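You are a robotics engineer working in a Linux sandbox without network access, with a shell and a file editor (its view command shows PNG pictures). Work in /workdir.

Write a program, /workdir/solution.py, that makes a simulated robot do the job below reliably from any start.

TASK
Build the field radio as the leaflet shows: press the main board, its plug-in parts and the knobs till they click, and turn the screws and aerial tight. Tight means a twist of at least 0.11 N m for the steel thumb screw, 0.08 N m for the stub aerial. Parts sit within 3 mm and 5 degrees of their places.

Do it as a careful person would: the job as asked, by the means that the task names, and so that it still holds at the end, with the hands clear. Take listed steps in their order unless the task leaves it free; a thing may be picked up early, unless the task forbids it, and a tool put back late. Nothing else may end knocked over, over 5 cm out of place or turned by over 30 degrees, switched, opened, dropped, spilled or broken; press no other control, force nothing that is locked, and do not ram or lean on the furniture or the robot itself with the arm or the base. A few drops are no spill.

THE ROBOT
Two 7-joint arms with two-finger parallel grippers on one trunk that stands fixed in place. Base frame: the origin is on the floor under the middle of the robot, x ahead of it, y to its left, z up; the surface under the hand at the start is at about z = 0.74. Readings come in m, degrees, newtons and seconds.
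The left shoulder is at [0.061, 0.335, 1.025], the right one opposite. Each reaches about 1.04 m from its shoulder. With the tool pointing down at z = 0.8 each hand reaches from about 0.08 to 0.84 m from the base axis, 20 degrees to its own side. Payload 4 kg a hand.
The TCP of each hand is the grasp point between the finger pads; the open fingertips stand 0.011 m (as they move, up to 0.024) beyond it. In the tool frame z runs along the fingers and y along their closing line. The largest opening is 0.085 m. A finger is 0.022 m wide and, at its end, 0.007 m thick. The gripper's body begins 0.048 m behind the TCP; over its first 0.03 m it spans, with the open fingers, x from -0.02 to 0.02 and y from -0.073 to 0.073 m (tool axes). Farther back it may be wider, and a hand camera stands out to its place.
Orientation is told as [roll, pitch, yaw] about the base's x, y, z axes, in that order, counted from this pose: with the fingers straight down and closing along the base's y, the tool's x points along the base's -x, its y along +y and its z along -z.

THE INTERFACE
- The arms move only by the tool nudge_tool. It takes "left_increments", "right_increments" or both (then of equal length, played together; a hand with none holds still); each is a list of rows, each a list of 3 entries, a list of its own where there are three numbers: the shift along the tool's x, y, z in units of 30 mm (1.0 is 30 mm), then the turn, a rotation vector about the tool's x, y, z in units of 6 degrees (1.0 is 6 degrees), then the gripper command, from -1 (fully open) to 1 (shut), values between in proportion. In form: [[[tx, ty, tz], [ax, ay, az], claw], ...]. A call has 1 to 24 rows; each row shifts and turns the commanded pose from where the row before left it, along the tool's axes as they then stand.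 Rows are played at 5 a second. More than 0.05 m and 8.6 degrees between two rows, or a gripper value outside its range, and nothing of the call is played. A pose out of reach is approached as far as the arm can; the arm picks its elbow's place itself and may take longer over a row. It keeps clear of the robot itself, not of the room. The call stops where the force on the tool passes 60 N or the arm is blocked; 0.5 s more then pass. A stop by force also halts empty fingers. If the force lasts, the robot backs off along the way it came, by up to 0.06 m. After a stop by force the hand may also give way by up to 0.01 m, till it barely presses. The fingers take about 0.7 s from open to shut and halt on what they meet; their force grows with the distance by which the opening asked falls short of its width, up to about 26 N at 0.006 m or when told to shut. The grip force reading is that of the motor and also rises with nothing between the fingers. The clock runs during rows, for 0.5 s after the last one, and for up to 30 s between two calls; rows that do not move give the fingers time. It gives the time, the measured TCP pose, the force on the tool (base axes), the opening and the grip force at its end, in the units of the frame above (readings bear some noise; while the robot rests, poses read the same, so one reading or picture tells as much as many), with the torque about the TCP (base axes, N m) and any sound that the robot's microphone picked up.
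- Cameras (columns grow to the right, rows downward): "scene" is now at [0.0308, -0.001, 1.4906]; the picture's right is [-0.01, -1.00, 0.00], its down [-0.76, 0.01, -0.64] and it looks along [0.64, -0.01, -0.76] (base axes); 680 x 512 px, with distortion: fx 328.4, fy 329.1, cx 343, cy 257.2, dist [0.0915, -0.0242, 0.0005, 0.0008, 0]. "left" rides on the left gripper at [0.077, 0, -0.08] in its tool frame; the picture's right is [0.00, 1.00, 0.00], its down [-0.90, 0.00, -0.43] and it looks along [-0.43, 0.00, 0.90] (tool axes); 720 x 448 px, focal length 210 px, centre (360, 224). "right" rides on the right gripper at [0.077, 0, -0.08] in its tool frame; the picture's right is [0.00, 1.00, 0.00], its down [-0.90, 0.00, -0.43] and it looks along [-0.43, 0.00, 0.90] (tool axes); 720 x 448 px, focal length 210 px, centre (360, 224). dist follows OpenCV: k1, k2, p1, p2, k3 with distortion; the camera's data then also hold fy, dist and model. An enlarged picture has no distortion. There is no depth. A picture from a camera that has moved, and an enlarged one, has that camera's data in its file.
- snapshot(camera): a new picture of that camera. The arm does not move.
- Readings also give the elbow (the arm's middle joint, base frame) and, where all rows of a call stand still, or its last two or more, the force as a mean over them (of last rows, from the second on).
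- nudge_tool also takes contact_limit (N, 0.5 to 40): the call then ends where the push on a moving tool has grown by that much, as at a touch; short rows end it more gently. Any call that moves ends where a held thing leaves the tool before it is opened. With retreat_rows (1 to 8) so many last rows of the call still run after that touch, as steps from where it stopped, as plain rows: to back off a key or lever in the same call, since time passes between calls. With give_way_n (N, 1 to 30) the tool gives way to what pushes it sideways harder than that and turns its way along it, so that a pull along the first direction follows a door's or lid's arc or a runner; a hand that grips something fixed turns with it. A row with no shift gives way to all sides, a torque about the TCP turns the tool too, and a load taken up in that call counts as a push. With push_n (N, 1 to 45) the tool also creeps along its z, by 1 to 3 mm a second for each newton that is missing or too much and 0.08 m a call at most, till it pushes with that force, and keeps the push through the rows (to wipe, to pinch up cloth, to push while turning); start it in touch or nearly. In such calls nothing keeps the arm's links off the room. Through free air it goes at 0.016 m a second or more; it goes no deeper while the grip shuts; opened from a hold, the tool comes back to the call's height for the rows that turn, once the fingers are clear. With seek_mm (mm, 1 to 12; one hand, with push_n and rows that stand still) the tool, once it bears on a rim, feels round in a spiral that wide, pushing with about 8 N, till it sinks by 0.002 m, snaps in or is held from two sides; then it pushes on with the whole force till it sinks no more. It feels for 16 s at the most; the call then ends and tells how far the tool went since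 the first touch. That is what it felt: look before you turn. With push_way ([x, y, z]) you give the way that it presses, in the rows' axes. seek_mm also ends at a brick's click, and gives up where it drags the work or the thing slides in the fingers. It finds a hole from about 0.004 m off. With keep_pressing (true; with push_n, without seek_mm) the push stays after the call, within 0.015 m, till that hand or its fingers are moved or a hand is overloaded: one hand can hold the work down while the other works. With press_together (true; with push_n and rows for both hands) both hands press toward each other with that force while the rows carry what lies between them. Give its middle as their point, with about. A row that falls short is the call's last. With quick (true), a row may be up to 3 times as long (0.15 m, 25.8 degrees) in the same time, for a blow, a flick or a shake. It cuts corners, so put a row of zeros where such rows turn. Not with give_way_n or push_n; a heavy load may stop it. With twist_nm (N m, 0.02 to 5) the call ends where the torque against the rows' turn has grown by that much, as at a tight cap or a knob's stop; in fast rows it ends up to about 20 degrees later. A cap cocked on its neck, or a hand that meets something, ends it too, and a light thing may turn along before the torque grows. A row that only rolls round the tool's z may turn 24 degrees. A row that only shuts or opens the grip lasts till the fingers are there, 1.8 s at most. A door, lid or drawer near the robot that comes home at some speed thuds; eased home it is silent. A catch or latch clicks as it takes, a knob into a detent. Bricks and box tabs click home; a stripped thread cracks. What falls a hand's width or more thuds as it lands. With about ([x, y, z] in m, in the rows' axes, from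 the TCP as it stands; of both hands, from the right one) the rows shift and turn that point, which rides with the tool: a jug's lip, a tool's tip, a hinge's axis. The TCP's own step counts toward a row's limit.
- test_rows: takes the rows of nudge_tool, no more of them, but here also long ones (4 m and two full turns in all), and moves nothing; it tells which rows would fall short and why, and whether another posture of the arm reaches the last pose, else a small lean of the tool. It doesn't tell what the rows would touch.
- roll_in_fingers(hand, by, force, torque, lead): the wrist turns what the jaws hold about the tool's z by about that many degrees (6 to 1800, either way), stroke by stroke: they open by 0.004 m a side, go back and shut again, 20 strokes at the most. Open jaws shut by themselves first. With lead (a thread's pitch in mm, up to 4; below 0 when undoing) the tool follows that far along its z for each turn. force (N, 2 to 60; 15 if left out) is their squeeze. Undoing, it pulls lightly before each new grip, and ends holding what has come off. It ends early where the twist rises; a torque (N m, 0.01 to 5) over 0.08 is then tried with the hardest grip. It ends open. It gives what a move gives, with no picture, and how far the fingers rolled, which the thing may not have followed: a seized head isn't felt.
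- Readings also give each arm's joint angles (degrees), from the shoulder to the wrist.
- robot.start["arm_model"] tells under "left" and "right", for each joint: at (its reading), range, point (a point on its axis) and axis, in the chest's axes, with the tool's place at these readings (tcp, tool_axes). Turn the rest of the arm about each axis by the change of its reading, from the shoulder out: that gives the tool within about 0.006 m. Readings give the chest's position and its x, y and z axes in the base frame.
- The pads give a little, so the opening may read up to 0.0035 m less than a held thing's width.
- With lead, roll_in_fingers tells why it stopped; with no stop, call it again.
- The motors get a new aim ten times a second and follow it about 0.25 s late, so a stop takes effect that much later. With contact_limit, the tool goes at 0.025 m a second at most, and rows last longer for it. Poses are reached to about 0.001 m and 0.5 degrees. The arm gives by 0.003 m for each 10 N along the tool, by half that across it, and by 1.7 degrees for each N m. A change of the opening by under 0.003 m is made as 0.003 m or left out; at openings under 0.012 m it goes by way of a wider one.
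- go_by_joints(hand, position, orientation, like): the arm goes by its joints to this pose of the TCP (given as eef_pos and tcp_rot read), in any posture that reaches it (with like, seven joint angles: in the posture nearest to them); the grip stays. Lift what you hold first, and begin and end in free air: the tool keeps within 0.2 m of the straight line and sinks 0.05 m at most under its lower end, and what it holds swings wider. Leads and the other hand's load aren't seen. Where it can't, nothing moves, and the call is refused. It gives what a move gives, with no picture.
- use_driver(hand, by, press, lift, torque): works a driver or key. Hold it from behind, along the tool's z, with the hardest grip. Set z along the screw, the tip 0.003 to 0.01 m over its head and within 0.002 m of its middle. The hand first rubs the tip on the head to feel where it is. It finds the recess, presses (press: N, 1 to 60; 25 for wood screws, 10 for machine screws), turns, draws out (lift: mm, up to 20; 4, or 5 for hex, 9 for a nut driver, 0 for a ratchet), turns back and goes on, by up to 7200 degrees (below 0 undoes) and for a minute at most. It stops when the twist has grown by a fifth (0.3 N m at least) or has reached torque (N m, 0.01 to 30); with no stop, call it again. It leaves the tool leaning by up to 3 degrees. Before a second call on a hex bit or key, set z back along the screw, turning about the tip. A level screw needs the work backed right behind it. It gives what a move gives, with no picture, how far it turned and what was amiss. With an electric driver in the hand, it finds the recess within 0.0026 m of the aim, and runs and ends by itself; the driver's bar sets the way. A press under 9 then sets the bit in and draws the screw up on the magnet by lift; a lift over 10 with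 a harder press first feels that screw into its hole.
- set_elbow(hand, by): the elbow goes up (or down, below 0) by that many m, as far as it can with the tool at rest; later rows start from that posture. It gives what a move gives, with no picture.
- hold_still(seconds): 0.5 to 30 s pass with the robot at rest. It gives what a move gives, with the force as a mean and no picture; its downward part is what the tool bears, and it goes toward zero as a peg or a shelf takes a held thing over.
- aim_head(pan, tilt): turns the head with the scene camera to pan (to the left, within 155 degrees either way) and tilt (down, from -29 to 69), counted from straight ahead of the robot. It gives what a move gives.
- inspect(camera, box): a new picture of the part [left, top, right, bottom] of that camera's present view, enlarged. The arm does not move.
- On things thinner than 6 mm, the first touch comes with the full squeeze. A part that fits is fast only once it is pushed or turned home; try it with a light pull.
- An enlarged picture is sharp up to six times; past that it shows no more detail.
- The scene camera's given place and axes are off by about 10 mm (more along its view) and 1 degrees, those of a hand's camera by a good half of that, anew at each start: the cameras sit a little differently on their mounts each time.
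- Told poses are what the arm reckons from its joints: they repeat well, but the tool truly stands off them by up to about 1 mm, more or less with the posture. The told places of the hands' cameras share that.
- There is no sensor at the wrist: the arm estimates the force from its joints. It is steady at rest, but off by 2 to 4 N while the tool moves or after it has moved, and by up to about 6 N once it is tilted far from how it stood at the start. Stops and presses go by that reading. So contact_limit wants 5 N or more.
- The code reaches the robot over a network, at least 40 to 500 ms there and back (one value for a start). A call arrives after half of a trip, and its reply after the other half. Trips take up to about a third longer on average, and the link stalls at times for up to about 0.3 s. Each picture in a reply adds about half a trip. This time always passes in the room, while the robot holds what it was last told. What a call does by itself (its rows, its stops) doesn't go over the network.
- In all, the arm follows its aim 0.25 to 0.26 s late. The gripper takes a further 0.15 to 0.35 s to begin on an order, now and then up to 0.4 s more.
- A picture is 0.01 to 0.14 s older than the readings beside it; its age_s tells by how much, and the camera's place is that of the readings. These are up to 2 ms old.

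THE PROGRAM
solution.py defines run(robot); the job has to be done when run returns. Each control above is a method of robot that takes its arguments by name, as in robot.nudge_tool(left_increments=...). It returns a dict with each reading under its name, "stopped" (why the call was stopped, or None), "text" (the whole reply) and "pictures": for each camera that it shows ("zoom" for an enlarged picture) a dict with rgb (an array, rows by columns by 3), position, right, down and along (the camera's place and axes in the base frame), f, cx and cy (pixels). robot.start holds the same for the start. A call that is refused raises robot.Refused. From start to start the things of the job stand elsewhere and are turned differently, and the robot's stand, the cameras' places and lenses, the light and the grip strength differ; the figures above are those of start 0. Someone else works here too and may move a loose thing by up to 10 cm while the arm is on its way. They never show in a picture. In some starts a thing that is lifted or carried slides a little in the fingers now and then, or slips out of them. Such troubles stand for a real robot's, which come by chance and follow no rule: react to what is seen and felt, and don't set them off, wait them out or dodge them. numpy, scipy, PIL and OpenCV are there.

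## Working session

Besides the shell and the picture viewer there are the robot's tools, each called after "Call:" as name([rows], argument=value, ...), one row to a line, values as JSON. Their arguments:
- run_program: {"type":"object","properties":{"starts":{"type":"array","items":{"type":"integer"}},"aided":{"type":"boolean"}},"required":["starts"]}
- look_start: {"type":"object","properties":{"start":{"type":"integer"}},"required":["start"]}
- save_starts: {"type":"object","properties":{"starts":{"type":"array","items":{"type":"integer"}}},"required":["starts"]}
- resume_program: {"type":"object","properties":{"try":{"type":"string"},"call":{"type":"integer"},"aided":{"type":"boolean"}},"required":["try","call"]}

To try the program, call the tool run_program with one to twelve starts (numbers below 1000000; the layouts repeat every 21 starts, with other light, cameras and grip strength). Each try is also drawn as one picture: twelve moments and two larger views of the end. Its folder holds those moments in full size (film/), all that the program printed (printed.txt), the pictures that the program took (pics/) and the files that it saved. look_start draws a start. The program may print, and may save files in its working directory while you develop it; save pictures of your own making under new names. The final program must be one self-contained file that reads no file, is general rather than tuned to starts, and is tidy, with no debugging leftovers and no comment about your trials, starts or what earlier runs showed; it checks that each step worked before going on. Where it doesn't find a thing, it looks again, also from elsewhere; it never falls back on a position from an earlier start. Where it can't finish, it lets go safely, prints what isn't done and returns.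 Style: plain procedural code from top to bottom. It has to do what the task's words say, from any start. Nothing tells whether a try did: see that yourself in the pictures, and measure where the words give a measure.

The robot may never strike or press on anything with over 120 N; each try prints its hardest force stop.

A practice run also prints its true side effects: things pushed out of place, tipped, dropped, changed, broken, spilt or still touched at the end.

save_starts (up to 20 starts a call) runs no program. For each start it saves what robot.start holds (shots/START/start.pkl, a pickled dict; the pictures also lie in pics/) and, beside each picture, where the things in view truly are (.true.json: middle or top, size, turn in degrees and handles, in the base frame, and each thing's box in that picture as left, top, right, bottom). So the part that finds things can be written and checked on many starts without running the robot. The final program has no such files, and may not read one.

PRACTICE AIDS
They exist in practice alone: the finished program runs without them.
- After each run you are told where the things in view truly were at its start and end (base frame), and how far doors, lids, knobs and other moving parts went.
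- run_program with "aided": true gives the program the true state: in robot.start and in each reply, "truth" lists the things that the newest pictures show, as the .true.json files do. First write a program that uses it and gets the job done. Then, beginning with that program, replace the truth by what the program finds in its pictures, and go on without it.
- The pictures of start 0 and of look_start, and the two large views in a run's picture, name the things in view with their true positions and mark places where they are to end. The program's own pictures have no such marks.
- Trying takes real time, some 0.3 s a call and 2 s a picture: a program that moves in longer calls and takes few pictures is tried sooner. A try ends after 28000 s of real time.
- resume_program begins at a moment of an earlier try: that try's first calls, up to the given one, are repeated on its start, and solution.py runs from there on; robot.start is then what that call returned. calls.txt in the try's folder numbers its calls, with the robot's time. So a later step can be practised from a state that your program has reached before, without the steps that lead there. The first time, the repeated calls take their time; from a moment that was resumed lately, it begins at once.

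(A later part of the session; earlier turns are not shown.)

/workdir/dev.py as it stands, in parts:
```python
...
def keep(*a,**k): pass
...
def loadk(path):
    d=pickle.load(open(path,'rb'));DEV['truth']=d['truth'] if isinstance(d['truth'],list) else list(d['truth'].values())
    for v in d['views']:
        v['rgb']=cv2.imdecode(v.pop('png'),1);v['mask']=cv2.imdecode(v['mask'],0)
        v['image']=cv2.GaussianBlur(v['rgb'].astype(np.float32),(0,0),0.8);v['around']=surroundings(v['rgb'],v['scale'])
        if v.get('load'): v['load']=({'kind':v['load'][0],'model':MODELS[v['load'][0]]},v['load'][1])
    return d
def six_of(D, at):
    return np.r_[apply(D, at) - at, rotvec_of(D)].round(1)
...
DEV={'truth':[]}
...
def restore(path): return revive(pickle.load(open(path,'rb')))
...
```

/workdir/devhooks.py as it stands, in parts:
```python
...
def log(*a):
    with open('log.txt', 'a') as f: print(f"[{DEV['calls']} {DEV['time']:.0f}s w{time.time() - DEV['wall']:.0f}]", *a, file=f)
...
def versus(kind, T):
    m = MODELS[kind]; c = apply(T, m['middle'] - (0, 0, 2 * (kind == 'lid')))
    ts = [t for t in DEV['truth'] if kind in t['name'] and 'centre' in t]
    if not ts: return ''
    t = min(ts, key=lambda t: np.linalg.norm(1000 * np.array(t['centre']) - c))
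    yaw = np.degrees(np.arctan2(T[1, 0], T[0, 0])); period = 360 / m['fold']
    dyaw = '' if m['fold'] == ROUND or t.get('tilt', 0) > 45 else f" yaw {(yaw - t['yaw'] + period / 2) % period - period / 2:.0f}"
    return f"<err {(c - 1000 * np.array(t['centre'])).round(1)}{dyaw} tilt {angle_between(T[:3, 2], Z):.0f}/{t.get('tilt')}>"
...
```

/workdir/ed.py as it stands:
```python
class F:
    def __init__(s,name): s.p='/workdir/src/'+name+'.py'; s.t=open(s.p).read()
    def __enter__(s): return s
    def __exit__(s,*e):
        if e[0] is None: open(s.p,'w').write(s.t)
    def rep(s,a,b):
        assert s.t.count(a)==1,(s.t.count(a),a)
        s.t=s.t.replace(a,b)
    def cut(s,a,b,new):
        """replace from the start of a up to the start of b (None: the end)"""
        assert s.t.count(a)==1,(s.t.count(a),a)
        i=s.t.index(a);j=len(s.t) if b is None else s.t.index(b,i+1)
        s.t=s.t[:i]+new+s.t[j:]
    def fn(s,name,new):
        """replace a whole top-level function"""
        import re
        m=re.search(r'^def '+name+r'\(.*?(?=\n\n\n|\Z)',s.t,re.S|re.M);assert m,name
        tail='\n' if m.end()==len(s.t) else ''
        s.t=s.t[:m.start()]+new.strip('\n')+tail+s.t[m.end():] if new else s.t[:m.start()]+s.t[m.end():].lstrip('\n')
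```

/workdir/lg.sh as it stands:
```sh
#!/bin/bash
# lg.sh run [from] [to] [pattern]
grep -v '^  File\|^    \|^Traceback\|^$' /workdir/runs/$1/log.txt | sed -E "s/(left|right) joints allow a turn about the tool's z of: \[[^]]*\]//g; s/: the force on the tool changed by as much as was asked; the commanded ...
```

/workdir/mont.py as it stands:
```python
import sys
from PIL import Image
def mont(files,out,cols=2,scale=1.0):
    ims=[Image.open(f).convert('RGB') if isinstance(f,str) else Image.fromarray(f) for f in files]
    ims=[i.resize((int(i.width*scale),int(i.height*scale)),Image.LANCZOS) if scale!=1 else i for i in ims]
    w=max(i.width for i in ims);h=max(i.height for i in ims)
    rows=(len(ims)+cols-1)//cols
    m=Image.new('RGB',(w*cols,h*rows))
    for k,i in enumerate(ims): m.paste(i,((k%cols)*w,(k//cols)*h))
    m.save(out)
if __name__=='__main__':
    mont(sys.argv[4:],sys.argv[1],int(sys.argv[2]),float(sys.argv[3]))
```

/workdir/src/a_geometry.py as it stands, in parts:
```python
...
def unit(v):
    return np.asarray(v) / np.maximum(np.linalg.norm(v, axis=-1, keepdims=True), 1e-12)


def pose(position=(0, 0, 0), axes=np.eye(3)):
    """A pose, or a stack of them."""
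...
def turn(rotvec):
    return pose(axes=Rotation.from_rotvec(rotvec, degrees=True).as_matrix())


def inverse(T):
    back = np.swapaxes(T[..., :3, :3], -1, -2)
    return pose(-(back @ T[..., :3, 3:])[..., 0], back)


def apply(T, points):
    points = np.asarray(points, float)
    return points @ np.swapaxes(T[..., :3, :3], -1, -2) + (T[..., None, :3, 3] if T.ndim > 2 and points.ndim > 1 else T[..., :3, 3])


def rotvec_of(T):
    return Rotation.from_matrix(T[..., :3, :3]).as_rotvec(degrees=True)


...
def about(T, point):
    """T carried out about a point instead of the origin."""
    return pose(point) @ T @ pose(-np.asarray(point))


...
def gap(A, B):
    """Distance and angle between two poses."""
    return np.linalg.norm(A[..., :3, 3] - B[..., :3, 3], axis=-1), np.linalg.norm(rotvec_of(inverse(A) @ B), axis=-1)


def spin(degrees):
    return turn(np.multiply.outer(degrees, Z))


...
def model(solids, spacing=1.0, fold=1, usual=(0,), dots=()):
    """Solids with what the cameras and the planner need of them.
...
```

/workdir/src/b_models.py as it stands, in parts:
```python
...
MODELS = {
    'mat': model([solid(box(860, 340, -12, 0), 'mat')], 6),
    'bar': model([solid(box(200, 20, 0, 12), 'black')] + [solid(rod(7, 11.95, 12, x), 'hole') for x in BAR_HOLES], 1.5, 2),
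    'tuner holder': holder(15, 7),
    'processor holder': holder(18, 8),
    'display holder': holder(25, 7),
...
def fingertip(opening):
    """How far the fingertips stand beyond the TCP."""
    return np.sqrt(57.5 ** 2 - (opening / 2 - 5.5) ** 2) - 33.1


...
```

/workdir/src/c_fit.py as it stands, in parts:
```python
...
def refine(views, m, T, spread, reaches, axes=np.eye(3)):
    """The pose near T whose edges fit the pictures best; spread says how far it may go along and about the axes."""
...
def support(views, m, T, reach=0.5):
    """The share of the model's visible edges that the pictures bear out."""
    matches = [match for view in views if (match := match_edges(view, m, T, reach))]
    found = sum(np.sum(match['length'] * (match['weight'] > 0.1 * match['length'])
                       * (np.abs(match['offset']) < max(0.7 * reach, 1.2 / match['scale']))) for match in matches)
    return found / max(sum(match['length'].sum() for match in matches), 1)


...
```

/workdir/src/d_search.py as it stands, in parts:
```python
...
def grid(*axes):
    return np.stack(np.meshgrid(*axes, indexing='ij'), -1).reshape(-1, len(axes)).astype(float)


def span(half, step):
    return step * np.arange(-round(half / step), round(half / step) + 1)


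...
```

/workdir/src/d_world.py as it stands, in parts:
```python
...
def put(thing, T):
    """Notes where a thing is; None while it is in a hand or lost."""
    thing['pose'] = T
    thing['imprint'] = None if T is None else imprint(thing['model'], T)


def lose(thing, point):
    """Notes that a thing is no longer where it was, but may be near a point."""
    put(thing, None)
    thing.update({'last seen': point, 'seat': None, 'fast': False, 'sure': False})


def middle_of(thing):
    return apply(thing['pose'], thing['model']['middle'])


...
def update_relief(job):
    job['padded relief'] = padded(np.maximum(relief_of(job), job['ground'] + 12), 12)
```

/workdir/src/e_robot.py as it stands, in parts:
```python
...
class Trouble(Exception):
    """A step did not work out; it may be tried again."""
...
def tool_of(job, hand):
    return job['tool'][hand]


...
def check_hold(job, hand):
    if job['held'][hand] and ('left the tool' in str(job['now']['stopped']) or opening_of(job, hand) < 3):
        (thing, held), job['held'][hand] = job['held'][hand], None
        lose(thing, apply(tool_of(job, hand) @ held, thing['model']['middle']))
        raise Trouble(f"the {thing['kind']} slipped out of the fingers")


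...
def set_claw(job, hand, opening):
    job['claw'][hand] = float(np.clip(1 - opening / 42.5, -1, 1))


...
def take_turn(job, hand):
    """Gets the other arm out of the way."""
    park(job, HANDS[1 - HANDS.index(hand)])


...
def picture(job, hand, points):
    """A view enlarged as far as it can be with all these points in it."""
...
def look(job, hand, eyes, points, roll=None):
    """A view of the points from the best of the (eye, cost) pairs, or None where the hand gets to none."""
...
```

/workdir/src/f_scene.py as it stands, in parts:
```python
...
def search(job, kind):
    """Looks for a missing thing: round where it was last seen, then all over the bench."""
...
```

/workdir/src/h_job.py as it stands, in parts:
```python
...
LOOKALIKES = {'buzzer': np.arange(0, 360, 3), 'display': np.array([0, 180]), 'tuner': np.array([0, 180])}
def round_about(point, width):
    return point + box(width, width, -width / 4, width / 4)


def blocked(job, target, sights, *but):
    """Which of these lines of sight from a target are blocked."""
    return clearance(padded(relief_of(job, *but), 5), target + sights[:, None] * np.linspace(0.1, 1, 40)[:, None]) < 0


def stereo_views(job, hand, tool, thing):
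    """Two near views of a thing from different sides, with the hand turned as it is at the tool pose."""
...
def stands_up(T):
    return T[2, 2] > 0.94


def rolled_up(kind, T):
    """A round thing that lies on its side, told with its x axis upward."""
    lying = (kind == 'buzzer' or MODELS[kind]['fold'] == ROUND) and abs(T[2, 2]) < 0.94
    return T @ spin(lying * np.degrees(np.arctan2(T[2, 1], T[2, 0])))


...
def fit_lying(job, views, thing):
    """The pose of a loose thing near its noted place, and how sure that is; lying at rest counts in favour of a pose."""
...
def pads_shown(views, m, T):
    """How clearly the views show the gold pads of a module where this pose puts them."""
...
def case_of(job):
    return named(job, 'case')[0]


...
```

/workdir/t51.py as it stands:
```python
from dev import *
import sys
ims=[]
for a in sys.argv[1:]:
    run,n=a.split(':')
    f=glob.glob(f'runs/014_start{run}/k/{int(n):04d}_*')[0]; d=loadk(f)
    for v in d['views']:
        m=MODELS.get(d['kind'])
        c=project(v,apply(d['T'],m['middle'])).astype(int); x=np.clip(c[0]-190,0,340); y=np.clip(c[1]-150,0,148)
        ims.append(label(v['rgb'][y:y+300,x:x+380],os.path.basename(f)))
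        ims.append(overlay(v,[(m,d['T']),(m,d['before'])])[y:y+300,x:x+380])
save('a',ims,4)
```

View /workdir/start0/pics/000_scene.png

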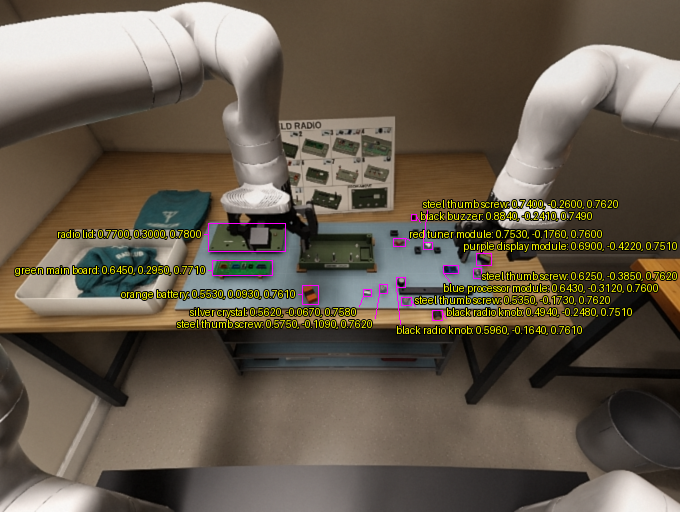

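```bash
cd /workdir && cat > p1.py <<'EOF'
from ed import F
with F('h_job') as f:
    f.cut("# The turns about their own axes", "def round_about", "")
    f.fn('look_closely', '''
def look_closely(job, hand, thing, tool):
    """Measures where a loose thing lies."""
    kind, m, middle, before = thing['kind'], thing['model'], middle_of(thing), thing['pose']
    take_turn(job, hand)
    set_claw(job, hand, 85)
    views = stereo_views(job, hand, tool, thing)
    T, merit = fit_lying(job, views, thing)
    keep('close', views, kind=kind, T=T, score=merit, before=before) #dev
    log('close', kind, round(merit, 2), 'moved', (apply(T, m['middle']) - middle).round(1), versus(kind, T)) #dev
    if merit < 0.7:
        job['mistaken'].append((kind, middle))
        lose(thing, middle)
        raise Trouble(f'the {kind} is not where it was')
    thing['plug seen'] &= np.linalg.norm(apply(T, m['middle']) - middle) < 4
    if thing['plug seen']:
        T = min(T @ spin(np.arange(0, 360, 2)), key=lambda twin: gap(twin, before)[1])
    elif kind in ('tuner', 'display') and stands_up(T):
        T = max(T @ spin([0, 180]), key=lambda twin: pads_shown(views, m, twin))
        log('pads', [round(float(pads_shown(views, m, T @ spin(way))), 1) for way in (0, 180)], versus(kind, T)) #dev
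    put(thing, rolled_up(kind, T))
    update_relief(job)
''')
    f.fn('look_at_plug', '''
def look_at_plug(job, hand, thing):
    """Finds from a low view of its square plug how the standing buzzer is turned."""
    m, T = thing['model'], thing['pose']
    sights = apply(spin(np.arange(0, 360, 30)), (1, 0, 0.5))
    sights = np.vstack([sights * distance for distance in (150, 190, 240)])
    cost = np.linalg.norm(sights, axis=1) / 60 + 9 * blocked(job, T[:3, 3], sights, thing)
    view = look(job, hand, zip(T[:3, 3] + sights, cost), round_about(middle_of(thing), 30))
    thing['plug seen'] = True
    if view:
        T = refine([view], m, T, (1, 1, 0.5, 1, 1, 1), (1.2, 0.8, 0.5))
        view['screens'] = [(model(m['solids'][1:]), T)]
        plug, turns = model(m['solids'][:1], 0.4), spin(np.arange(0, 90, 3))
        merit = np.array([support([view], plug, twin, 0.35) for twin in T @ turns])
        merit += 0.5 * (np.roll(merit, 1) + np.roll(merit, -1))
        keep('plug', [view], kind='buzzer', T=T) #dev
        put(thing, thing['pose'] @ turns[merit.argmax()])
        log('plug', merit.round(2), versus('buzzer', thing['pose'])) #dev
''')
    f.rep("if kind in LOOKALIKES and stands_up(thing['pose']) and not thing['sure']:", "if kind == 'buzzer' and stands_up(thing['pose']) and not thing['plug seen']:")
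with F('d_world') as f:
    f.rep("'fast': False, 'sure': False, 'last seen': None,", "'fast': False, 'plug seen': False, 'last seen': None,")
    f.rep("'fast': False, 'sure': False})", "'fast': False, 'plug seen': False})")
EOF
python p1.py; grep -n "sure'\]\|LOOKALIKES" src/*.py; W=200 ./lg.sh 014_start5 300 360; grep -h "plug buzzer" runs/014_*/log.txt | cut -c1-330
```

```text
src/h_job.py:416:        thing['sure'] = kind in KEYED[1:]
[300 582s w1233] radio 0.8 [ 0.5 -0.3 -0.3 0.2 0. 0. ] at [705.3 120.2 751.8]
[302 587s w1238] held crystal [0.96 0.34 0.36 0.3 0.3 ] [-0.1 0. 0.1 -0. 0.1 0. ] <err [-0.4 0.9 -0.2] yaw 0 tilt 0/3>
[303 587s w1242] radio 0.79 [ 0.1 0. -0.4 0.3 -0.1 0.1] at [705.4 120.3 751.7]
[303 587s w1242] == lined up crystal cpu 113
[304 592s w1248] FEED crystal short 1.8 rim 7 lean 3.0 off [ 0.4 -0.2]
[305 595s w1257] {push_n: 20} left [715.1 127.6 796.9] F [-6. 1.5 21.7] w 21.1 | heard: snap
[305 595s w1257] PRESSED crystal 20 True short 0.6
[308 599s w1268] radio 0.76 [ 0.1 0. -0.3 0.2 -0.1 -0.1] at [705.5 120.3 751.9]
[308 599s w1268] sits crystal [0.82 0.42 0.15 0.41] [ 0. 0.1 -0. -0.1 0. 0.3] <err [-0.5 0.3 -0.2] yaw 0 tilt 0/0>
[308 599s w1268] == buzzer cpu 115
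[308 599s w1268] route buzzer 3.0 [(left, [696, -226, 752], 20), (left, [716, 107, 765], 20)]
[313 608s w1277] close buzzer 118 0.99 moved [-0.1 1.2 -1. ] tilt 0.0 <err [-0.1 0.1 -0.5] yaw -19 tilt 0/0>
[316 613s w1284] plug buzzer [0.61 0.58 0.54 0.49 0.5 0.74 1.03 0.95 0.54 0.26 0.26 0.41 0.63 0.79 0.83 0.75 0.62 0.6 0.59 0.53 0.48 0.46 0.44 0.41 0.42 0.44 0.46 0.49 0.53 0.6 ] turned by 18 <err [-0
[316 613s w1290] route buzzer 4.8 [(right, [696, -225, 751], 0), (right, [631, -50, 752], 0), (left, [631, -50, 752], 0), (left, [716, 107, 765], 0)]
[323 634s w1313] close buzzer 110 0.98 moved [ 0.3 -0.7 0.8] tilt 1.0 <err [ 0.2 -0.6 0.3] yaw -1 tilt 1/0>
[323 634s w1319] route buzzer 4.8 [(right, [696, -225, 752], 1), (right, [631, -50, 752], 0), (left, [631, -50, 752], 0), (left, [716, 107, 765], 0)]
[326 647s w1334] pick buzzer right short -0.1 width 15 14.7 lean 1.0 spare 14 off [-0.1 0.2 0.1 0.1 0.1 0. ]
[328 649s w1339] held buzzer [0.75 0.21 0.23 0.58 0.63] [ 0.1 0. 0.3 0.1 -0.1 -0. ] <err [-0.4 0.1 -0.2] yaw -2 tilt 1/0>
[328 649s w1339] == buzzer cpu 129
[328 649s w1343] route buzzer 4.8 [(right, [0, 0, 0], 0), (right, [631, -50, 752], 0), (left, [631, -50, 752], 0), (left, [716, 107, 765], 0)]
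[331 657s w1354] held buzzer [0.83 0.73 0.6 0.54 0.59] [ 0. -0. -0.1 -0. -0.1 -0. ] <err [0.2 0.3 0.2] yaw -2 tilt 0/1>
[332 660s w1358] set down, short -0.0
[334 664s w1363] == buzzer cpu 133
[334 664s w1364] route buzzer 0.3 [(left, [631, -50, 752], 0), (left, [716, 107, 765], 0)]
[341 675s w1377] close buzzer 119 0.86 moved [-0.4 -0. -0. ] tilt 1.0 <err [-0.3 0.3 0.1] yaw -2 tilt 1/0>
[341 675s w1377] route buzzer 0.3 [(left, [631, -50, 752], 1), (left, [716, 107, 765], 0)]
[344 682s w1383] pick buzzer left short -0.1 width 15 14.7 lean 1.0 spare 14 off [ 0.3 0.4 0.2 -0. 0.1 -0.1]
[346 683s w1386] held buzzer [0.83 0.57 0.64 0.66 0.41] [ 0.1 -0. 0.1 0.1 1.2 -0. ] <err [-1.1 0.2 -0.8] yaw -3 tilt 1/0>
[346 683s w1386] == buzzer cpu 135
[346 683s w1386] route buzzer 0.0 [(left, [0, 0, 0], 1), (left, [716, 107, 765], 1)]
[349 688s w1394] held buzzer [0.81 0.65 0.56 0.72 0.63] [ 0. -0. -0.1 0.2 -0. -0.1] <err [-0.6 1. 0.2] yaw -2 tilt 0/1>
[350 688s w1397] radio 0.79 [ 0.3 0.5 -0.5 0.1 -0.1 0.2] at [705.8 120.8 751.6]
[352 692s w1402] held buzzer [0.78 0.55 0.65 0.67 0.3 ] [ 0. 0. 0.1 0.1 0.4 -0. ] <err [ 0.3 0.7 -0.8] yaw -3 tilt 1/0>
[353 692s w1405] radio 0.73 [-0.1 0.1 -0.6 0.3 -0. 0. ] at [705.7 120.9 751.5]
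[353 692s w1406] == lined up buzzer cpu 138
[354 698s w1411] FEED buzzer short 1.7 rim 7 lean 2.0 off [-0.2 -0.5]
[355 700s w1418] {push_n: 20} left [715.7 106.3 796.1] F [-2.1 0. 20. ] w 14.7 | heard: snap
[355 700s w1418] PRESSED buzzer 20 True short 0.2
[358 704s w1427] radio 0.75 [-0.4 -0.4 -0.8 0.2 -0.3 -0.2] at [705.3 120.6 751.3]
[358 704s w1427] sits buzzer [0.79 0.26 0.13 0.21] [ 0.1 -0. -0.1 -0.2 0.2 0. ] <err [ 0.3 0.5 -0.7] yaw -3 tilt 0/0>
[358 704s w1427] == battery cpu 139
[358 704s w1428] route battery 0.7 [(left, [567, 397, 752], 7), (left, [705, 34, 755], 5)]
[333 632s w1146] plug buzzer [0.22 0.24 0.29 0.31 0.44 0.7  0.79 0.71 0.62 0.5  0.38 0.36 0.37 0.36 0.36 0.33 0.33 0.41 0.5  0.57 0.62 0.6  0.59 0.62 0.54 0.37 0.26 0.21 0.23 0.28] turned by 108 <err [-0.1 -0.3  0.1] yaw -0 tilt 0/0>
[316 613s w1284] plug buzzer [0.61 0.58 0.54 0.49 0.5  0.74 1.03 0.95 0.54 0.26 0.26 0.41 0.63 0.79 0.83 0.75 0.62 0.6  0.59 0.53 0.48 0.46 0.44 0.41 0.42 0.44 0.46 0.49 0.53 0.6 ] turned by 18 <err [-0.1  0.1 -0.5] yaw -1 tilt 0/0>
```

```bash
cd /workdir && export OMP_NUM_THREADS=1 OPENBLAS_NUM_THREADS=1; for r in 1 5 9 13; do grep -h "\] held" runs/014_start$r/log.txt | python3 -c "
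import sys,re
for l in sys.stdin:
    m=re.match(r'\[(\d+).*?held (\w+) \[(.*?)\] \[(.*?)\] (.*)',l)
    six=[float(x) for x in m[4].split()]
    if max(map(abs,six[:3]))>0.8 or max(map(abs,six[3:]))>2.5: print($r,m[1],m[2],' '.join(m[3].split()),'|',six,m[5])
"; done; ls runs/014_*/k/*_held_* | wc -l
```

```text
1 86 lid 0.73 0.37 0.49 0.7 0.77 | [-0.8, -0.2, 4.2, 0.5, -0.3, 0.0] <err [ 0.5  0.2 -0.5] yaw -0 tilt 0/1>
1 148 knob 0.65 0.29 0.67 0.63 0.41 | [1.1, 0.1, -1.4, 1.4, -4.7, 0.1] <err [ 0.2 -0.4  1.1] tilt 1/1>
1 215 screw 0.62 0.67 0.61 0.39 0.67 | [-3.1, -0.1, 3.2, 0.0, 1.5, -0.0] <err [ 0.1  0.3 -4.4] tilt 91/90>
1 222 screw 0.35 0.36 0.39 0.52 0.47 | [0.3, 0.0, -1.4, 0.0, 19.0, -0.1] <err [ 3.  -3.7 -1.6] tilt 18/8>
1 266 screw 0.67 0.67 0.42 0.48 0.53 | [-0.1, -0.1, -0.9, -0.1, -1.5, 0.3] <err [-0.7  0.  -0.3] tilt 104/103>
1 295 screw 0.32 0.33 0.45 0.34 0.31 | [0.2, 0.1, -3.1, -0.0, 10.7, 0.1] <err [-1.2 -0.6  0. ] tilt 10/4>
5 296 crystal 0.4 0.5 0.25 0.88 0.85 | [-0.5, 0.0, -1.0, -0.0, -4.3, 0.0] <err [-0.5 -0.2  1.3] yaw 0 tilt 4/0>
5 374 battery 0.68 0.47 0.34 0.81 0.77 | [-0.6, -0.0, 0.8, 0.2, -9.8, 0.0] <err [ 0.3  0.9 -0.1] yaw 0 tilt 10/2>
9 138 screw 0.57 0.42 0.22 0.69 0.47 | [-2.4, 0.0, 1.7, 0.1, -4.3, -0.0] <err [ 0.7  0.5 -0.9] tilt 5/0>
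9 183 screw 0.02 0.04 -0.07 -0. -0.04 | [3.3, -0.0, 5.5, 0.1, 10.1, -0.1] <err [-45.2  12.3  43.3] tilt 10/172>
9 295 aerial 0.58 0.45 0.42 0.67 0.63 | [3.7, -0.1, -2.3, -0.4, -3.5, 0.0] <err [ 2.  -1.7  3.4] tilt 4/1>
9 308 aerial 0.59 0.6 0.21 0.55 0.56 | [2.8, 0.0, -2.2, -0.1, -3.1, 0.0] <err [4.7 2.6 4.9] tilt 3/0>
9 371 aerial 0.61 0.44 0.49 0.63 0.37 | [1.0, 0.0, -1.0, -0.2, -0.9, -0.0] <err [1.2 1.1 1. ] tilt 1/0>
13 111 processor 0.89 0.68 0.53 0.71 0.63 | [0.3, -0.0, 0.4, 0.1, 2.9, -0.0] <err [-0.8 -0.1 -0.2] yaw -1 tilt 3/3>
13 204 crystal 0.45 0.63 0.27 0.23 0.6 | [-3.3, 0.0, -0.1, 0.1, -24.0, -0.1] <err [ 2.  -1.3  0.2] tilt 112/90>
13 206 crystal 0.55 0.65 0.52 0.85 0.84 | [-1.1, -0.0, 2.3, 0.2, 8.3, -0.3] <err [ 4.4 -2.1 -1.9] tilt 82/68>
13 251 crystal 0.5 0.82 0.55 0.56 0.86 | [3.8, -0.0, 5.0, -0.1, 16.3, 0.1] <err [-0.7  3.7 -2.6] tilt 16/52>
13 254 crystal 0.59 0.4 0.6 0.17 0.1 | [0.5, 0.0, -7.3, 0.1, 16.9, -0.1] <err [0.  1.9 3.7] yaw -0 tilt 17/36>
13 294 crystal 0.76 0.48 0.37 0.8 0.36 | [-4.0, -0.0, 2.5, 0.2, -15.7, -0.4] <err [ 3.9 -3.1  0.5] tilt 100/90>
13 313 crystal 0.38 0.79 0.88 0.54 0.61 | [-0.3, -0.0, -1.0, 0.1, -2.7, -0.1] <err [-0.5  0.1  0.1] yaw 1 tilt 4/0>
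13 371 battery 0.66 0.68 0.58 0.62 0.63 | [-0.5, -0.0, -1.0, -0.0, -4.0, -0.1] <err [0.2 0.2 2.2] yaw 0 tilt 4/0>
130
```

```bash
cd /workdir && export OMP_NUM_THREADS=1 OPENBLAS_NUM_THREADS=1; python t51.py 1:215 1:222 1:295 9:138 9:295 9:308 5:296 5:374 13:371 1:148
```

```text
(no output)
```

View /workdir/v/a.png

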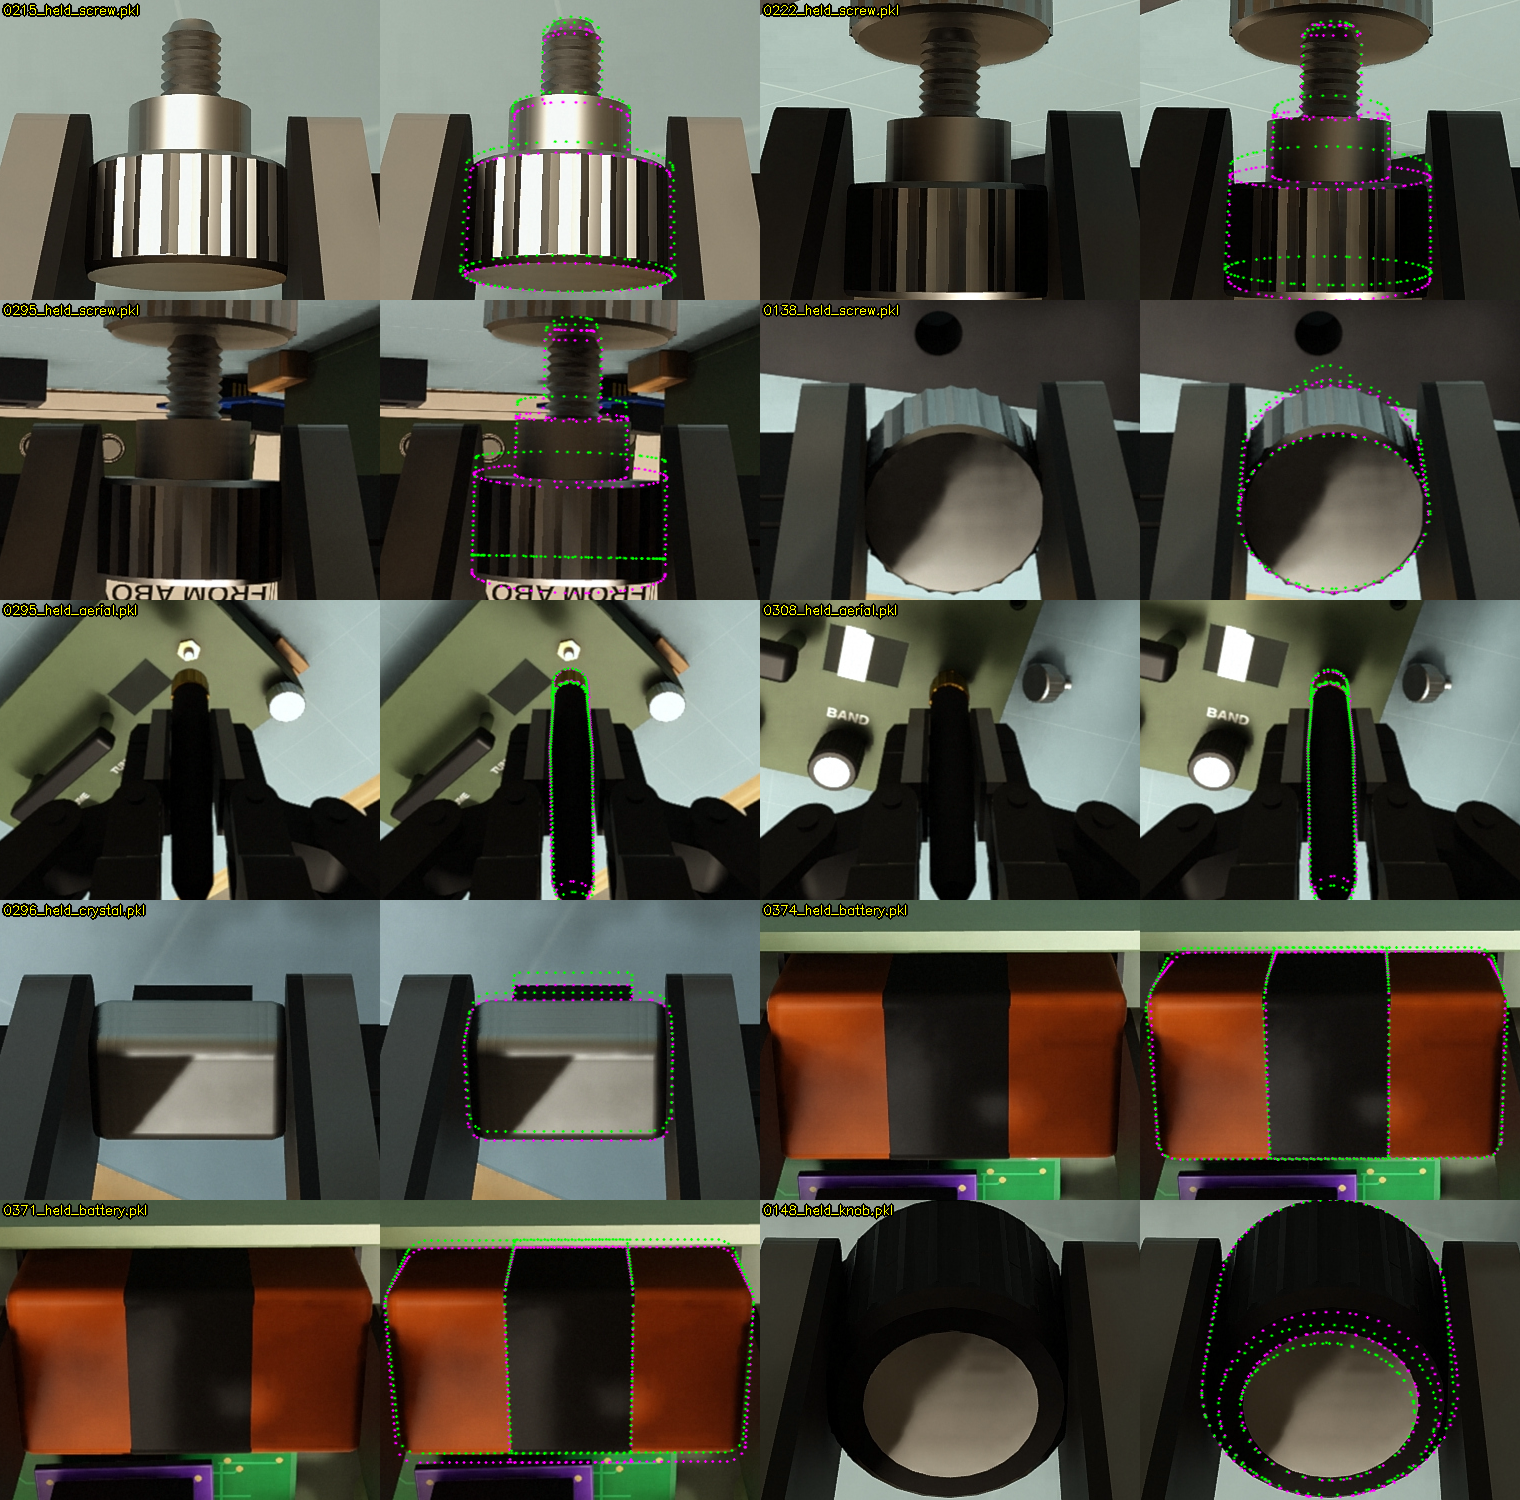

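```bash
cd /workdir && export OMP_NUM_THREADS=1 OPENBLAS_NUM_THREADS=1; cat > p2.py <<'EOF'
from ed import F
with F('h_job') as f:
    f.fn('measure_held', '''
def fit_held(view, m, held):
    """How a thing sits between the fingers, by a view in the tool's frame.

    One view tells little of depth, so the likelier mishaps are preferred: none, or a slide downward.
    """
    pinch = (fingertip(view['opening']) - 4) * Z
    sight, down = unit(np.array([pinch - view['pose'][:3, 3], -view['tool'][2, :3]]) * (1, 0, 1))
    aside = np.cross(Y, sight)
    reaches = (2, 1.2, 0.7, 0.5) if m['size'].max() > 100 else (1, 0.6, 0.4)
    mishaps = np.r_[grid([0], span(3.6, 1.2), [0]), grid(np.arange(2, 11, 1.5), [0], [0]), grid([0, 3], [0], (-18, -12, -6, 6, 12, 18))]
    fits, merit = [], []
    for slide, step, pitch in mishaps:
        start = pose(slide * down + step * aside) @ about(turn(pitch * Y), pinch) @ held
        fits.append(refine([view], m, start, (0.6, 0.4, 0.12, 1, 0.5, 1), reaches, np.c_[aside, Y, sight]))
        moved = fits[-1] @ inverse(held)
        off = np.linalg.norm((apply(moved, pinch) - pinch - slide * down) * (1, 0, 1))
        odds = 0.04 * off ** 2 / (1 + off / 2) + 0.04 * (slide > 0) + 0.005 * slide + 0.015 * abs(rotvec_of(moved)[1])
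        merit.append(support([view], m, fits[-1], 0.4) - odds)
    DEV['held'] = mishaps[np.argmax(merit)], round(merit[3], 2), round(max(merit), 2) #dev
    return fits[np.argmax(merit)] if max(merit) > 0.15 else held


def measure_held(job, hand):
    thing, held = job['held'][hand]
    m = thing['model']
    view = picture(job, hand, round_about(apply(tool_of(job, hand) @ held, m['middle']), m['size'].max() + 8))
    view['pose'] = inverse(view['tool']) @ view['pose']
    view['screens'] = [(job['radio'], inverse(view['tool']) @ case_of(job)['pose'])]
    job['held'][hand] = thing, fit_held(view, m, held)
    keep('held', [view], kind=thing['kind'], T=job['held'][hand][1], before=held) #dev
    log('held', thing['kind'], *DEV['held'], six_of(job['held'][hand][1] @ inverse(held), apply(held, m['middle'])), versus(thing['kind'], view['tool'] @ job['held'][hand][1])) #dev
    check_hold(job, hand)
''')
EOF
python p2.py; cat > t56.py <<'EOF'
from dev import *
import sys,time
E=[];t0=time.time()
for run in sys.argv[1].split(','):
  last=None
  for f in sorted(glob.glob(f'runs/{run}/k/*_held_{sys.argv[2] if len(sys.argv)>2 else ""}*')):
    n=int(os.path.basename(f)[:4])
    ck=max(c for c in glob.glob(f'runs/{run}/ck/*') if int(os.path.basename(c)[:4])<=n)
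    job=restore(ck); d=loadk(f); kind=d['kind']; m=MODELS[kind]; v=d['views'][0]
    v['screens']=[(job['radio'], inverse(v['tool']) @ case_of(job)['pose'])]
    prior=last[1] if last is not None and np.allclose(last[0],d['before']) else d['before']
    T=fit_held(v,m,prior); last=d['T'],T
    out=[]
    for P in (d['T'],T):
        s=versus(kind,v['tool']@P); e=np.array([float(x) for x in re.search(r'\[(.*?)\]',s)[1].split()]); a,b=map(float,re.search(r'tilt (\S+)/(\S+)>',s).groups())
        out.append((e,abs(a-b),s))
    E.append([(np.linalg.norm(o[0][:2]),abs(o[0][2]),o[1]) for o in out])
    if max(np.linalg.norm(o[0]) for o in out)>1.8 or max(o[1] for o in out)>2.5 or np.any(DEV['held'][0]) or len(sys.argv)>3: print(run[4:],n,kind,*DEV['held'],'OLD',out[0][2][5:-1],'NEW',out[1][2][5:-1])
E=np.array(E);print(np.median(E,0),np.percentile(E,85,0),time.time()-t0,len(E))
EOF
(python t56.py 014_start1,014_start9 > o1.txt 2>&1 &  python t56.py 014_start5,014_start13 > o2.txt 2>&1; wait); cat o1.txt o2.txt
```

```text
start1 83 lid [0.  1.2 0. ] 0.93 0.93 OLD [ 0.3 -0.3 -0.2] yaw 0 tilt 0/0 NEW [ 0.3 -0.4 -0.2] yaw 0 tilt 0/0
start1 86 lid [3.5 0.  0. ] 0.38 0.85 OLD [ 0.5  0.2 -0.5] yaw -0 tilt 0/1 NEW [0.4 0.1 0.3] yaw -0 tilt 1/1
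Traceback (most recent call last):
  File "/workdir/t56.py", line 15, in <module>
    s=versus(kind,v['tool']@P); e=np.array([float(x) for x in re.search(r'\[(.*?)\]',s)[1].split()]); a,b=map(float,re.search(r'tilt (\S+)/(\S+)>',s).groups())
                                                              ~~~~~~~~~~~~~~~~~~~~~~~~~^^^
TypeError: 'NoneType' object is not subscriptable
start5 86 board [0.  1.2 0. ] 0.81 0.82 OLD [-0.3  0.3 -0.4] yaw -0 tilt 1/0 NEW [-0.3  0.3 -0.3] yaw -0 tilt 1/0
start5 89 board [0.  1.2 0. ] 0.79 0.79 OLD [ 0.3  0.1 -0.5] yaw -0 tilt 0/1 NEW [ 0.3  0.1 -0.6] yaw -0 tilt 0/1
start5 105 processor [ 0.  -1.2  0. ] 0.67 0.73 OLD [ 0.5  0.3 -0.8] yaw 0 tilt 2/4 NEW [1.  0.6 0.1] yaw 0 tilt 2/4
start5 108 processor [0. 0. 0.] 0.75 0.75 OLD [-0.2  0.6 -1.1] yaw -0 tilt 0/3 NEW [-0.8  0.9 -0.4] yaw -0 tilt 1/3
start5 187 tuner [2. 0. 0.] 0.67 0.93 OLD [-0.6 -0.1  0.7] yaw 1 tilt 2/2 NEW [-0.6 -0.6 -0.4] yaw 1 tilt 0/2
start5 283 crystal [0. 0. 0.] 0.86 0.86 OLD [ 0.1  0.5 -0.3] yaw 1 tilt 0/5 NEW [-0.   0.6 -0.5] yaw 1 tilt 1/5
start5 296 crystal [ 0.  -1.2  0. ] 0.38 0.73 OLD [-0.5 -0.2  1.3] yaw 0 tilt 4/0 NEW [-0.7 -0.3  0.8] yaw 0 tilt 0/0
start5 299 crystal [0. 0. 0.] 0.88 0.88 OLD [0.  0.1 0.4] yaw 0 tilt 1/4 NEW [-0.   0.1  0.1] yaw 0 tilt 4/4
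start5 302 crystal [0. 0. 0.] 0.75 0.75 OLD [-0.4  0.9 -0.2] yaw 0 tilt 0/3 NEW [-0.5  0.9 -0.5] yaw 0 tilt 3/3
start5 328 buzzer [0.  1.2 0. ] 0.77 0.78 OLD [-0.4  0.1 -0.2] yaw -2 tilt 1/0 NEW [-0.4  0.3 -0.1] yaw -2 tilt 1/0
start5 374 battery [0. 0. 0.] 0.96 0.96 OLD [ 0.3  0.9 -0.1] yaw 0 tilt 10/2 NEW [ 0.3  0.9 -0. ] yaw 0 tilt 0/2
start5 392 shield [ 0.  -1.2  0. ] 0.48 0.74 OLD [-0.  -0.3 -0.3] yaw -1 tilt 2/0 NEW [ 0.2 -0.   0.5] yaw -1 tilt 1/0
start13 89 board [0.  1.2 0. ] 0.66 0.67 OLD [0.5 0.  0.7] yaw 0 tilt 0/1 NEW [ 0.5 -0.   1. ] yaw 0 tilt 0/1
start13 108 processor [0.  1.2 0. ] 0.78 0.89 OLD [-0.4 -1.  -0.1] yaw -0 tilt 2/2 NEW [-0.4 -0.4 -0.4] yaw -0 tilt 2/2
start13 204 crystal [ 0.  -2.4  0. ] 0.47 0.55 OLD [ 2.  -1.3  0.2] tilt 112/90 NEW [ 0.3 -0.5 -0.3] tilt 88/90
start13 206 crystal [ 0.  0. -6.] 0.76 0.89 OLD [ 4.4 -2.1 -1.9] tilt 82/68 NEW [ 1.2 -0.3 -0.4] tilt 72/68
start13 248 crystal [0. 0. 0.] 0.55 0.55 OLD [ 0.7 -0.8  1.8] yaw -0 tilt 52/0 NEW [ 0.7 -0.8  1.8] yaw -0 tilt 52/0
start13 251 crystal [ 3.  0. -6.] 0.5 0.63 OLD [-0.7  3.7 -2.6] tilt 16/52 NEW [-0.7 -3.1 -2.7] tilt 6/52
start13 254 crystal [0. 0. 0.] 0.89 0.89 OLD [0.  1.9 3.7] yaw -0 tilt 17/36 NEW [-0.  -3.4 -1.7] yaw 0 tilt 22/36
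start13 260 crystal [0. 0. 0.] 0.83 0.83 OLD [ 1.9 -0.5  2.7] yaw 0 tilt 1/19 NEW [-4.8 -0.5 -1. ] yaw -0 tilt 39/19
start13 275 crystal [0. 0. 0.] 0.91 0.91 OLD [-1.1 -0.2 -0.6] tilt 95/90 NEW [-0.9 -0.2 -0.4] tilt 96/90
start13 278 crystal [0. 0. 0.] 0.83 0.83 OLD [-0.7 -0.1 -0.4] tilt 90/85 NEW [-0.5 -0.2 -0.1] tilt 91/85
start13 294 crystal [ 0.  -1.2  0. ] 0.51 0.87 OLD [ 3.9 -3.1  0.5] tilt 100/90 NEW [ 0.2 -0.6  0.5] tilt 85/90
start13 298 crystal [ 0.  0. -6.] 0.38 0.7 OLD [ 0.3 -0.9 -5.1] yaw 3 tilt 0/10 NEW [-0.7 -0.3 -1. ] yaw 3 tilt 10/10
start13 313 crystal [ 0.  -1.2  0. ] 0.37 0.83 OLD [-0.5  0.1  0.1] yaw 1 tilt 4/0 NEW [-0.9  0.3 -0.5] yaw 0 tilt 1/0
start13 316 crystal [0. 0. 0.] 0.79 0.79 OLD [ 0.2 -0.4  0.7] yaw -0 tilt 1/4 NEW [ 0.2 -0.7  0.2] yaw -0 tilt 3/4
start13 319 crystal [0. 0. 0.] 0.95 0.95 OLD [ 0.3 -0.5  0.1] yaw -0 tilt 0/4 NEW [ 0.3 -0.8 -0.3] yaw -0 tilt 2/4
start13 371 battery [0. 0. 0.] 0.96 0.96 OLD [0.2 0.2 2.2] yaw 0 tilt 4/0 NEW [0.2 0.3 0.5] yaw 0 tilt 0/0
start13 396 shield [2. 0. 0.] 0.82 0.86 OLD [-0.5  0.2 -1.8] yaw 0 tilt 1/0 NEW [-0.9  0.  -3.2] yaw 0 tilt 1/0
start13 399 shield [0. 0. 0.] 0.94 0.94 OLD [-0.7 -0.6 -1.8] yaw -0 tilt 0/1 NEW [-0.5 -1.  -2.4] yaw -0 tilt 2/1
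start13 402 shield [0. 0. 0.] 0.97 0.97 OLD [-0.8 -0.6 -2. ] yaw 0 tilt 1/1 NEW [-0.6 -1.  -2.5] yaw 0 tilt 2/1
[[0.71 0.4  1.  ]
 [0.73 0.4  1.  ]] [[1.07 1.45 5.  ]
 [1.17 1.   2.  ]] 37.889381647109985 71
```

```bash
cd /workdir && export OMP_NUM_THREADS=1 OPENBLAS_NUM_THREADS=1; python - <<'EOF'
from ed import F
with F('h_job') as f:
    f.rep("0.04 * (slide > 0) + 0.005 * slide", "0.07 * (slide > 0) + 0.004 * slide")
    f.rep("np.arange(2, 11, 1.5)", "np.arange(2.5, 11, 1.5)")
EOF
sed -i "s/^    out=\[\]/    out=[]\n    if not versus(kind,T): continue/" t56.py
(python t56.py 014_start1 > o1.txt 2>&1 &  python t56.py 014_start9 > o2.txt 2>&1; wait); cat o1.txt o2.txt
```

```text
start1 83 lid [0.  1.2 0. ] 0.93 0.93 OLD [ 0.3 -0.3 -0.2] yaw 0 tilt 0/0 NEW [ 0.3 -0.4 -0.2] yaw 0 tilt 0/0
start1 86 lid [4. 0. 0.] 0.38 0.85 OLD [ 0.5  0.2 -0.5] yaw -0 tilt 0/1 NEW [ 0.5  0.1 -0.2] yaw -0 tilt 1/1
start1 148 knob [ 0.  0. -6.] 0.48 0.67 OLD [ 0.2 -0.4  1.1] tilt 1/1 NEW [-0.7 -0.9 -0.1] tilt 3/1
start1 195 knob [0. 0. 0.] 0.67 0.67 OLD [-0.2 -1.7 -0.5] tilt 0/1 NEW [-0.2 -1.7 -0.8] tilt 1/1
start1 215 screw [0. 0. 0.] 0.63 0.63 OLD [ 0.1  0.3 -4.4] tilt 91/90 NEW [ 0.1 -0.1  0. ] tilt 89/90
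start1 219 screw [0. 0. 0.] 0.61 0.61 OLD [ 2.6 -3.5 -0.7] tilt 1/1 NEW [-0.5 -0.1 -0.4] tilt 1/1
start1 222 screw [ 0.  -1.2  0. ] 0.22 0.29 OLD [ 3.  -3.7 -1.6] tilt 18/8 NEW [ 0.9 -1.3 -0.8] tilt 3/8
start1 248 screw [0. 0. 0.] 0.68 0.68 OLD [-0.4 -0.6 -1.8] tilt 1/4 NEW [-0.5 -0.5 -1.7] tilt 0/4
start1 288 screw [2.5 0.  0. ] 0.62 0.64 OLD [ 0.2 -0.5 -0.9] tilt 91/90 NEW [-0.  -0.7 -3.4] tilt 89/90
start1 292 screw [0. 0. 6.] 0.61 0.64 OLD [ 0.5 -0.5 -0.1] tilt 0/1 NEW [ 2.1  0.2 -0.4] tilt 4/1
start1 295 screw [ 0.  -2.4  0. ] 0.3 0.69 OLD [-1.2 -0.6  0. ] tilt 10/4 NEW [2.9 0.8 0.2] tilt 4/4
[[0.72 0.5  1.  ]
 [0.92 0.5  0.  ]] [[1.56 1.04 2.  ]
 [1.65 0.87 2.  ]] 13.619263648986816 23
start9 96 lid [0.  1.2 0. ] 0.94 0.96 OLD [-0.2 -0.1  0.3] yaw 0 tilt 0/0 NEW [-0.2 -0.2  0.2] yaw 0 tilt 0/0
start9 99 lid [0.  1.2 0. ] 0.96 0.97 OLD [-0.1  0.  -0. ] yaw -0 tilt 0/0 NEW [-0.  -0.2 -0.1] yaw -0 tilt 0/0
start9 101 lid [0.  1.2 0. ] 0.94 0.95 OLD [-0.8 -0.3 -0. ] yaw 0 tilt 0/0 NEW [-0.6 -0.4 -0.1] yaw 0 tilt 0/0
start9 138 screw [ 0.  0. -6.] 0.45 0.48 OLD [ 0.7  0.5 -0.9] tilt 5/0 NEW [2.1 0.8 1.2] tilt 3/0
start9 141 screw [ 0.  -1.2  0. ] 0.6 0.64 OLD [ 0.1  1.  -0.7] tilt 1/5 NEW [0.8 1.6 1.6] tilt 2/5
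start9 144 screw [0.  1.2 0. ] 0.6 0.61 OLD [-0.1  0.6 -0.6] tilt 0/4 NEW [1.5 1.6 1.2] tilt 1/4
start9 167 screw [0. 0. 0.] 0.12 0.12 OLD [ 1.6 -2.7 37.3] tilt 86/64 NEW [ 1.6 -2.8 37.5] tilt 86/64
start9 180 screw [ 0.  -1.2  0. ] 0.45 0.78 OLD [0.2 0.6 0.9] tilt 90/90 NEW [0.2 0.5 0.7] tilt 89/90
start9 183 screw [4. 0. 0.] 0.03 0.1 OLD [-45.2  12.3  43.3] tilt 10/172 NEW [-45.7  14.3  49.4] tilt 1/172
start9 196 screw [ 0.  -1.2  0. ] 0.63 0.67 OLD [-0.1  0.5 -0.5] tilt 103/104 NEW [-0.7  0.3 -0.2] tilt 104/104
start9 292 aerial [0.  1.2 0. ] 0.42 0.56 OLD [0.2 1.4 1.3] tilt 1/1 NEW [1.  1.3 0.8] tilt 1/1
start9 295 aerial [0. 0. 0.] 0.68 0.68 OLD [ 2.  -1.7  3.4] tilt 4/1 NEW [-0.1  0.3  0.8] tilt 2/1
start9 298 aerial [0. 0. 0.] 0.44 0.44 OLD [ 1.2 -1.6  2.9] tilt 1/0 NEW [-0.9  0.4  0.2] tilt 3/0
start9 305 aerial [ 0.  -1.2  0. ] 0.32 0.43 OLD [2.3 1.8 3.1] tilt 0/2 NEW [-1.5  0.6  0.6] tilt 4/2
start9 308 aerial [ 0.  -1.2  0. ] 0.38 0.42 OLD [4.7 2.6 4.9] tilt 3/0 NEW [-2.2  0.5  0.4] tilt 4/0
start9 371 aerial [0. 0. 0.] 0.58 0.58 OLD [1.2 1.1 1. ] tilt 1/0 NEW [0.3 0.4 0.1] tilt 0/0
[[0.95 0.7  1.  ]
 [0.95 0.5  0.  ]] [[2.12 2.94 3.2 ]
 [1.87 1.2  3.  ]] 16.826471090316772 33
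```

```bash
cd /workdir && export OMP_NUM_THREADS=1 OPENBLAS_NUM_THREADS=1; W=220 ./lg.sh 014_start9 108 150 | grep -v "route\|=="; python t51.py 9:138 9:141 9:144 1:288 1:292 1:219 9:305 9:292
```

```text
[111 181s w327] close screw 113 0.68 moved [-0.3 0.4 -0.5] tilt 90.0 <err [0.4 0.7 0. ] tilt 90/90>
[114 188s w343] pick screw left short -0.0 width 20 19.6 lean 40.0 spare 14 off [-0.5 -1.1 -0.8 0.1 -0.4 0.2]
[116 190s w350] held screw [0.97 0.76 0.8 0.8 0.73] [ 0. 0. 0.1 -0.1 1. -0.1] <err [ 1. 0.8 -0.1] tilt 89/90>
[119 195s w361] held screw [0.97 0.43 0.85 0.72 0.52] [ 0. 0. 0.1 -0.1 0.3 -0.1] <err [-0.3 -0.3 -0.7] tilt 0/1>
[120 195s w363] bar 0.88 [-0.2 -1. 0.2 -0. -0. 0.4] at [ 566.9 -255. 752.3]
[122 197s w367] held screw [0.91 0.68 0.52 0.53 0.65] [ 0. 0. -0. -0.1 0.1 -0. ] <err [-0.2 0.3 -1.2] tilt 0/1>
[123 197s w369] bar 0.9 [ 0.1 -0.5 -0.8 -0.1 -0.4 -0.3] at [ 567. -255.5 751.3]
[124 199s w374] FEED screw short 1.2 rim 9 lean 48.0 off [0.5 0.4]
[133 216s w406] close screw 86 0.73 moved [2.7 1. 1. ] tilt 9.0 <err [2. 0.8 2.1] tilt 9/0>
[136 222s w412] pick screw right short -0.5 width 20 19.6 lean 9.0 spare 14 off [ 0.7 -0.2 0.6 0.4 -0. -0.2]
[138 224s w417] held screw [0.57 0.42 0.22 0.69 0.47] [-2.4 0. 1.7 0.1 -4.3 -0. ] <err [ 0.7 0.5 -0.9] tilt 5/0>
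[141 226s w422] held screw [0.83 0.56 0.54 0.58 0.54] [-0.1 0. -0.1 0.1 -0.8 0. ] <err [ 0.1 1. -0.7] tilt 1/5>
[142 226s w424] radio 0.74 [-0.2 1. -0.4 0.1 0. 0.1] at [704.7 21.6 751.8]
[144 229s w428] held screw [0.88 0.36 0.78 0.79 0.83] [-0.1 -0. -0.1 0.1 -0.4 0. ] <err [-0.1 0.6 -0.6] tilt 0/4>
[145 229s w430] radio 0.75 [ 0.1 -0.1 -0.2 0.3 -0. -0.2] at [704.8 21.4 751.9]
[146 232s w438] FEED screw short 6.0 rim 8.7 lean 6.0 off [ 0.1 -0.1]
[147 235s w447] {push_n: 5} right [655.6 -78.7 827.6] F [-2.9 2.3 4.5] w 19.6 | 
[147 235s w447] PRESSED screw short 5.9
[148 271s w566] roll_in_fingers {hand: right, by: 540, torque: 0.16, lead: 1.0} right [653. -78.7 824.6] F [-1.3 2.1 -0.9] w 29.5 | fingers rolled: 540.0 strokes: 4
[148 271s w566] ROLLED screw axis off [-0.4 0.9 4.1] lean 5.5
[150 317s w707] roll_in_fingers {hand: right, by: 540, torque: 0.16, lead: 1.0} right [653.4 -78.9 819.5] F [-1.1 2.7 1.1] w 29.2 | fingers rolled: 540.0 strokes: 4
[150 317s w707] ROLLED screw axis off [ 0.1 0.5 -1. ] lean 5.5
```

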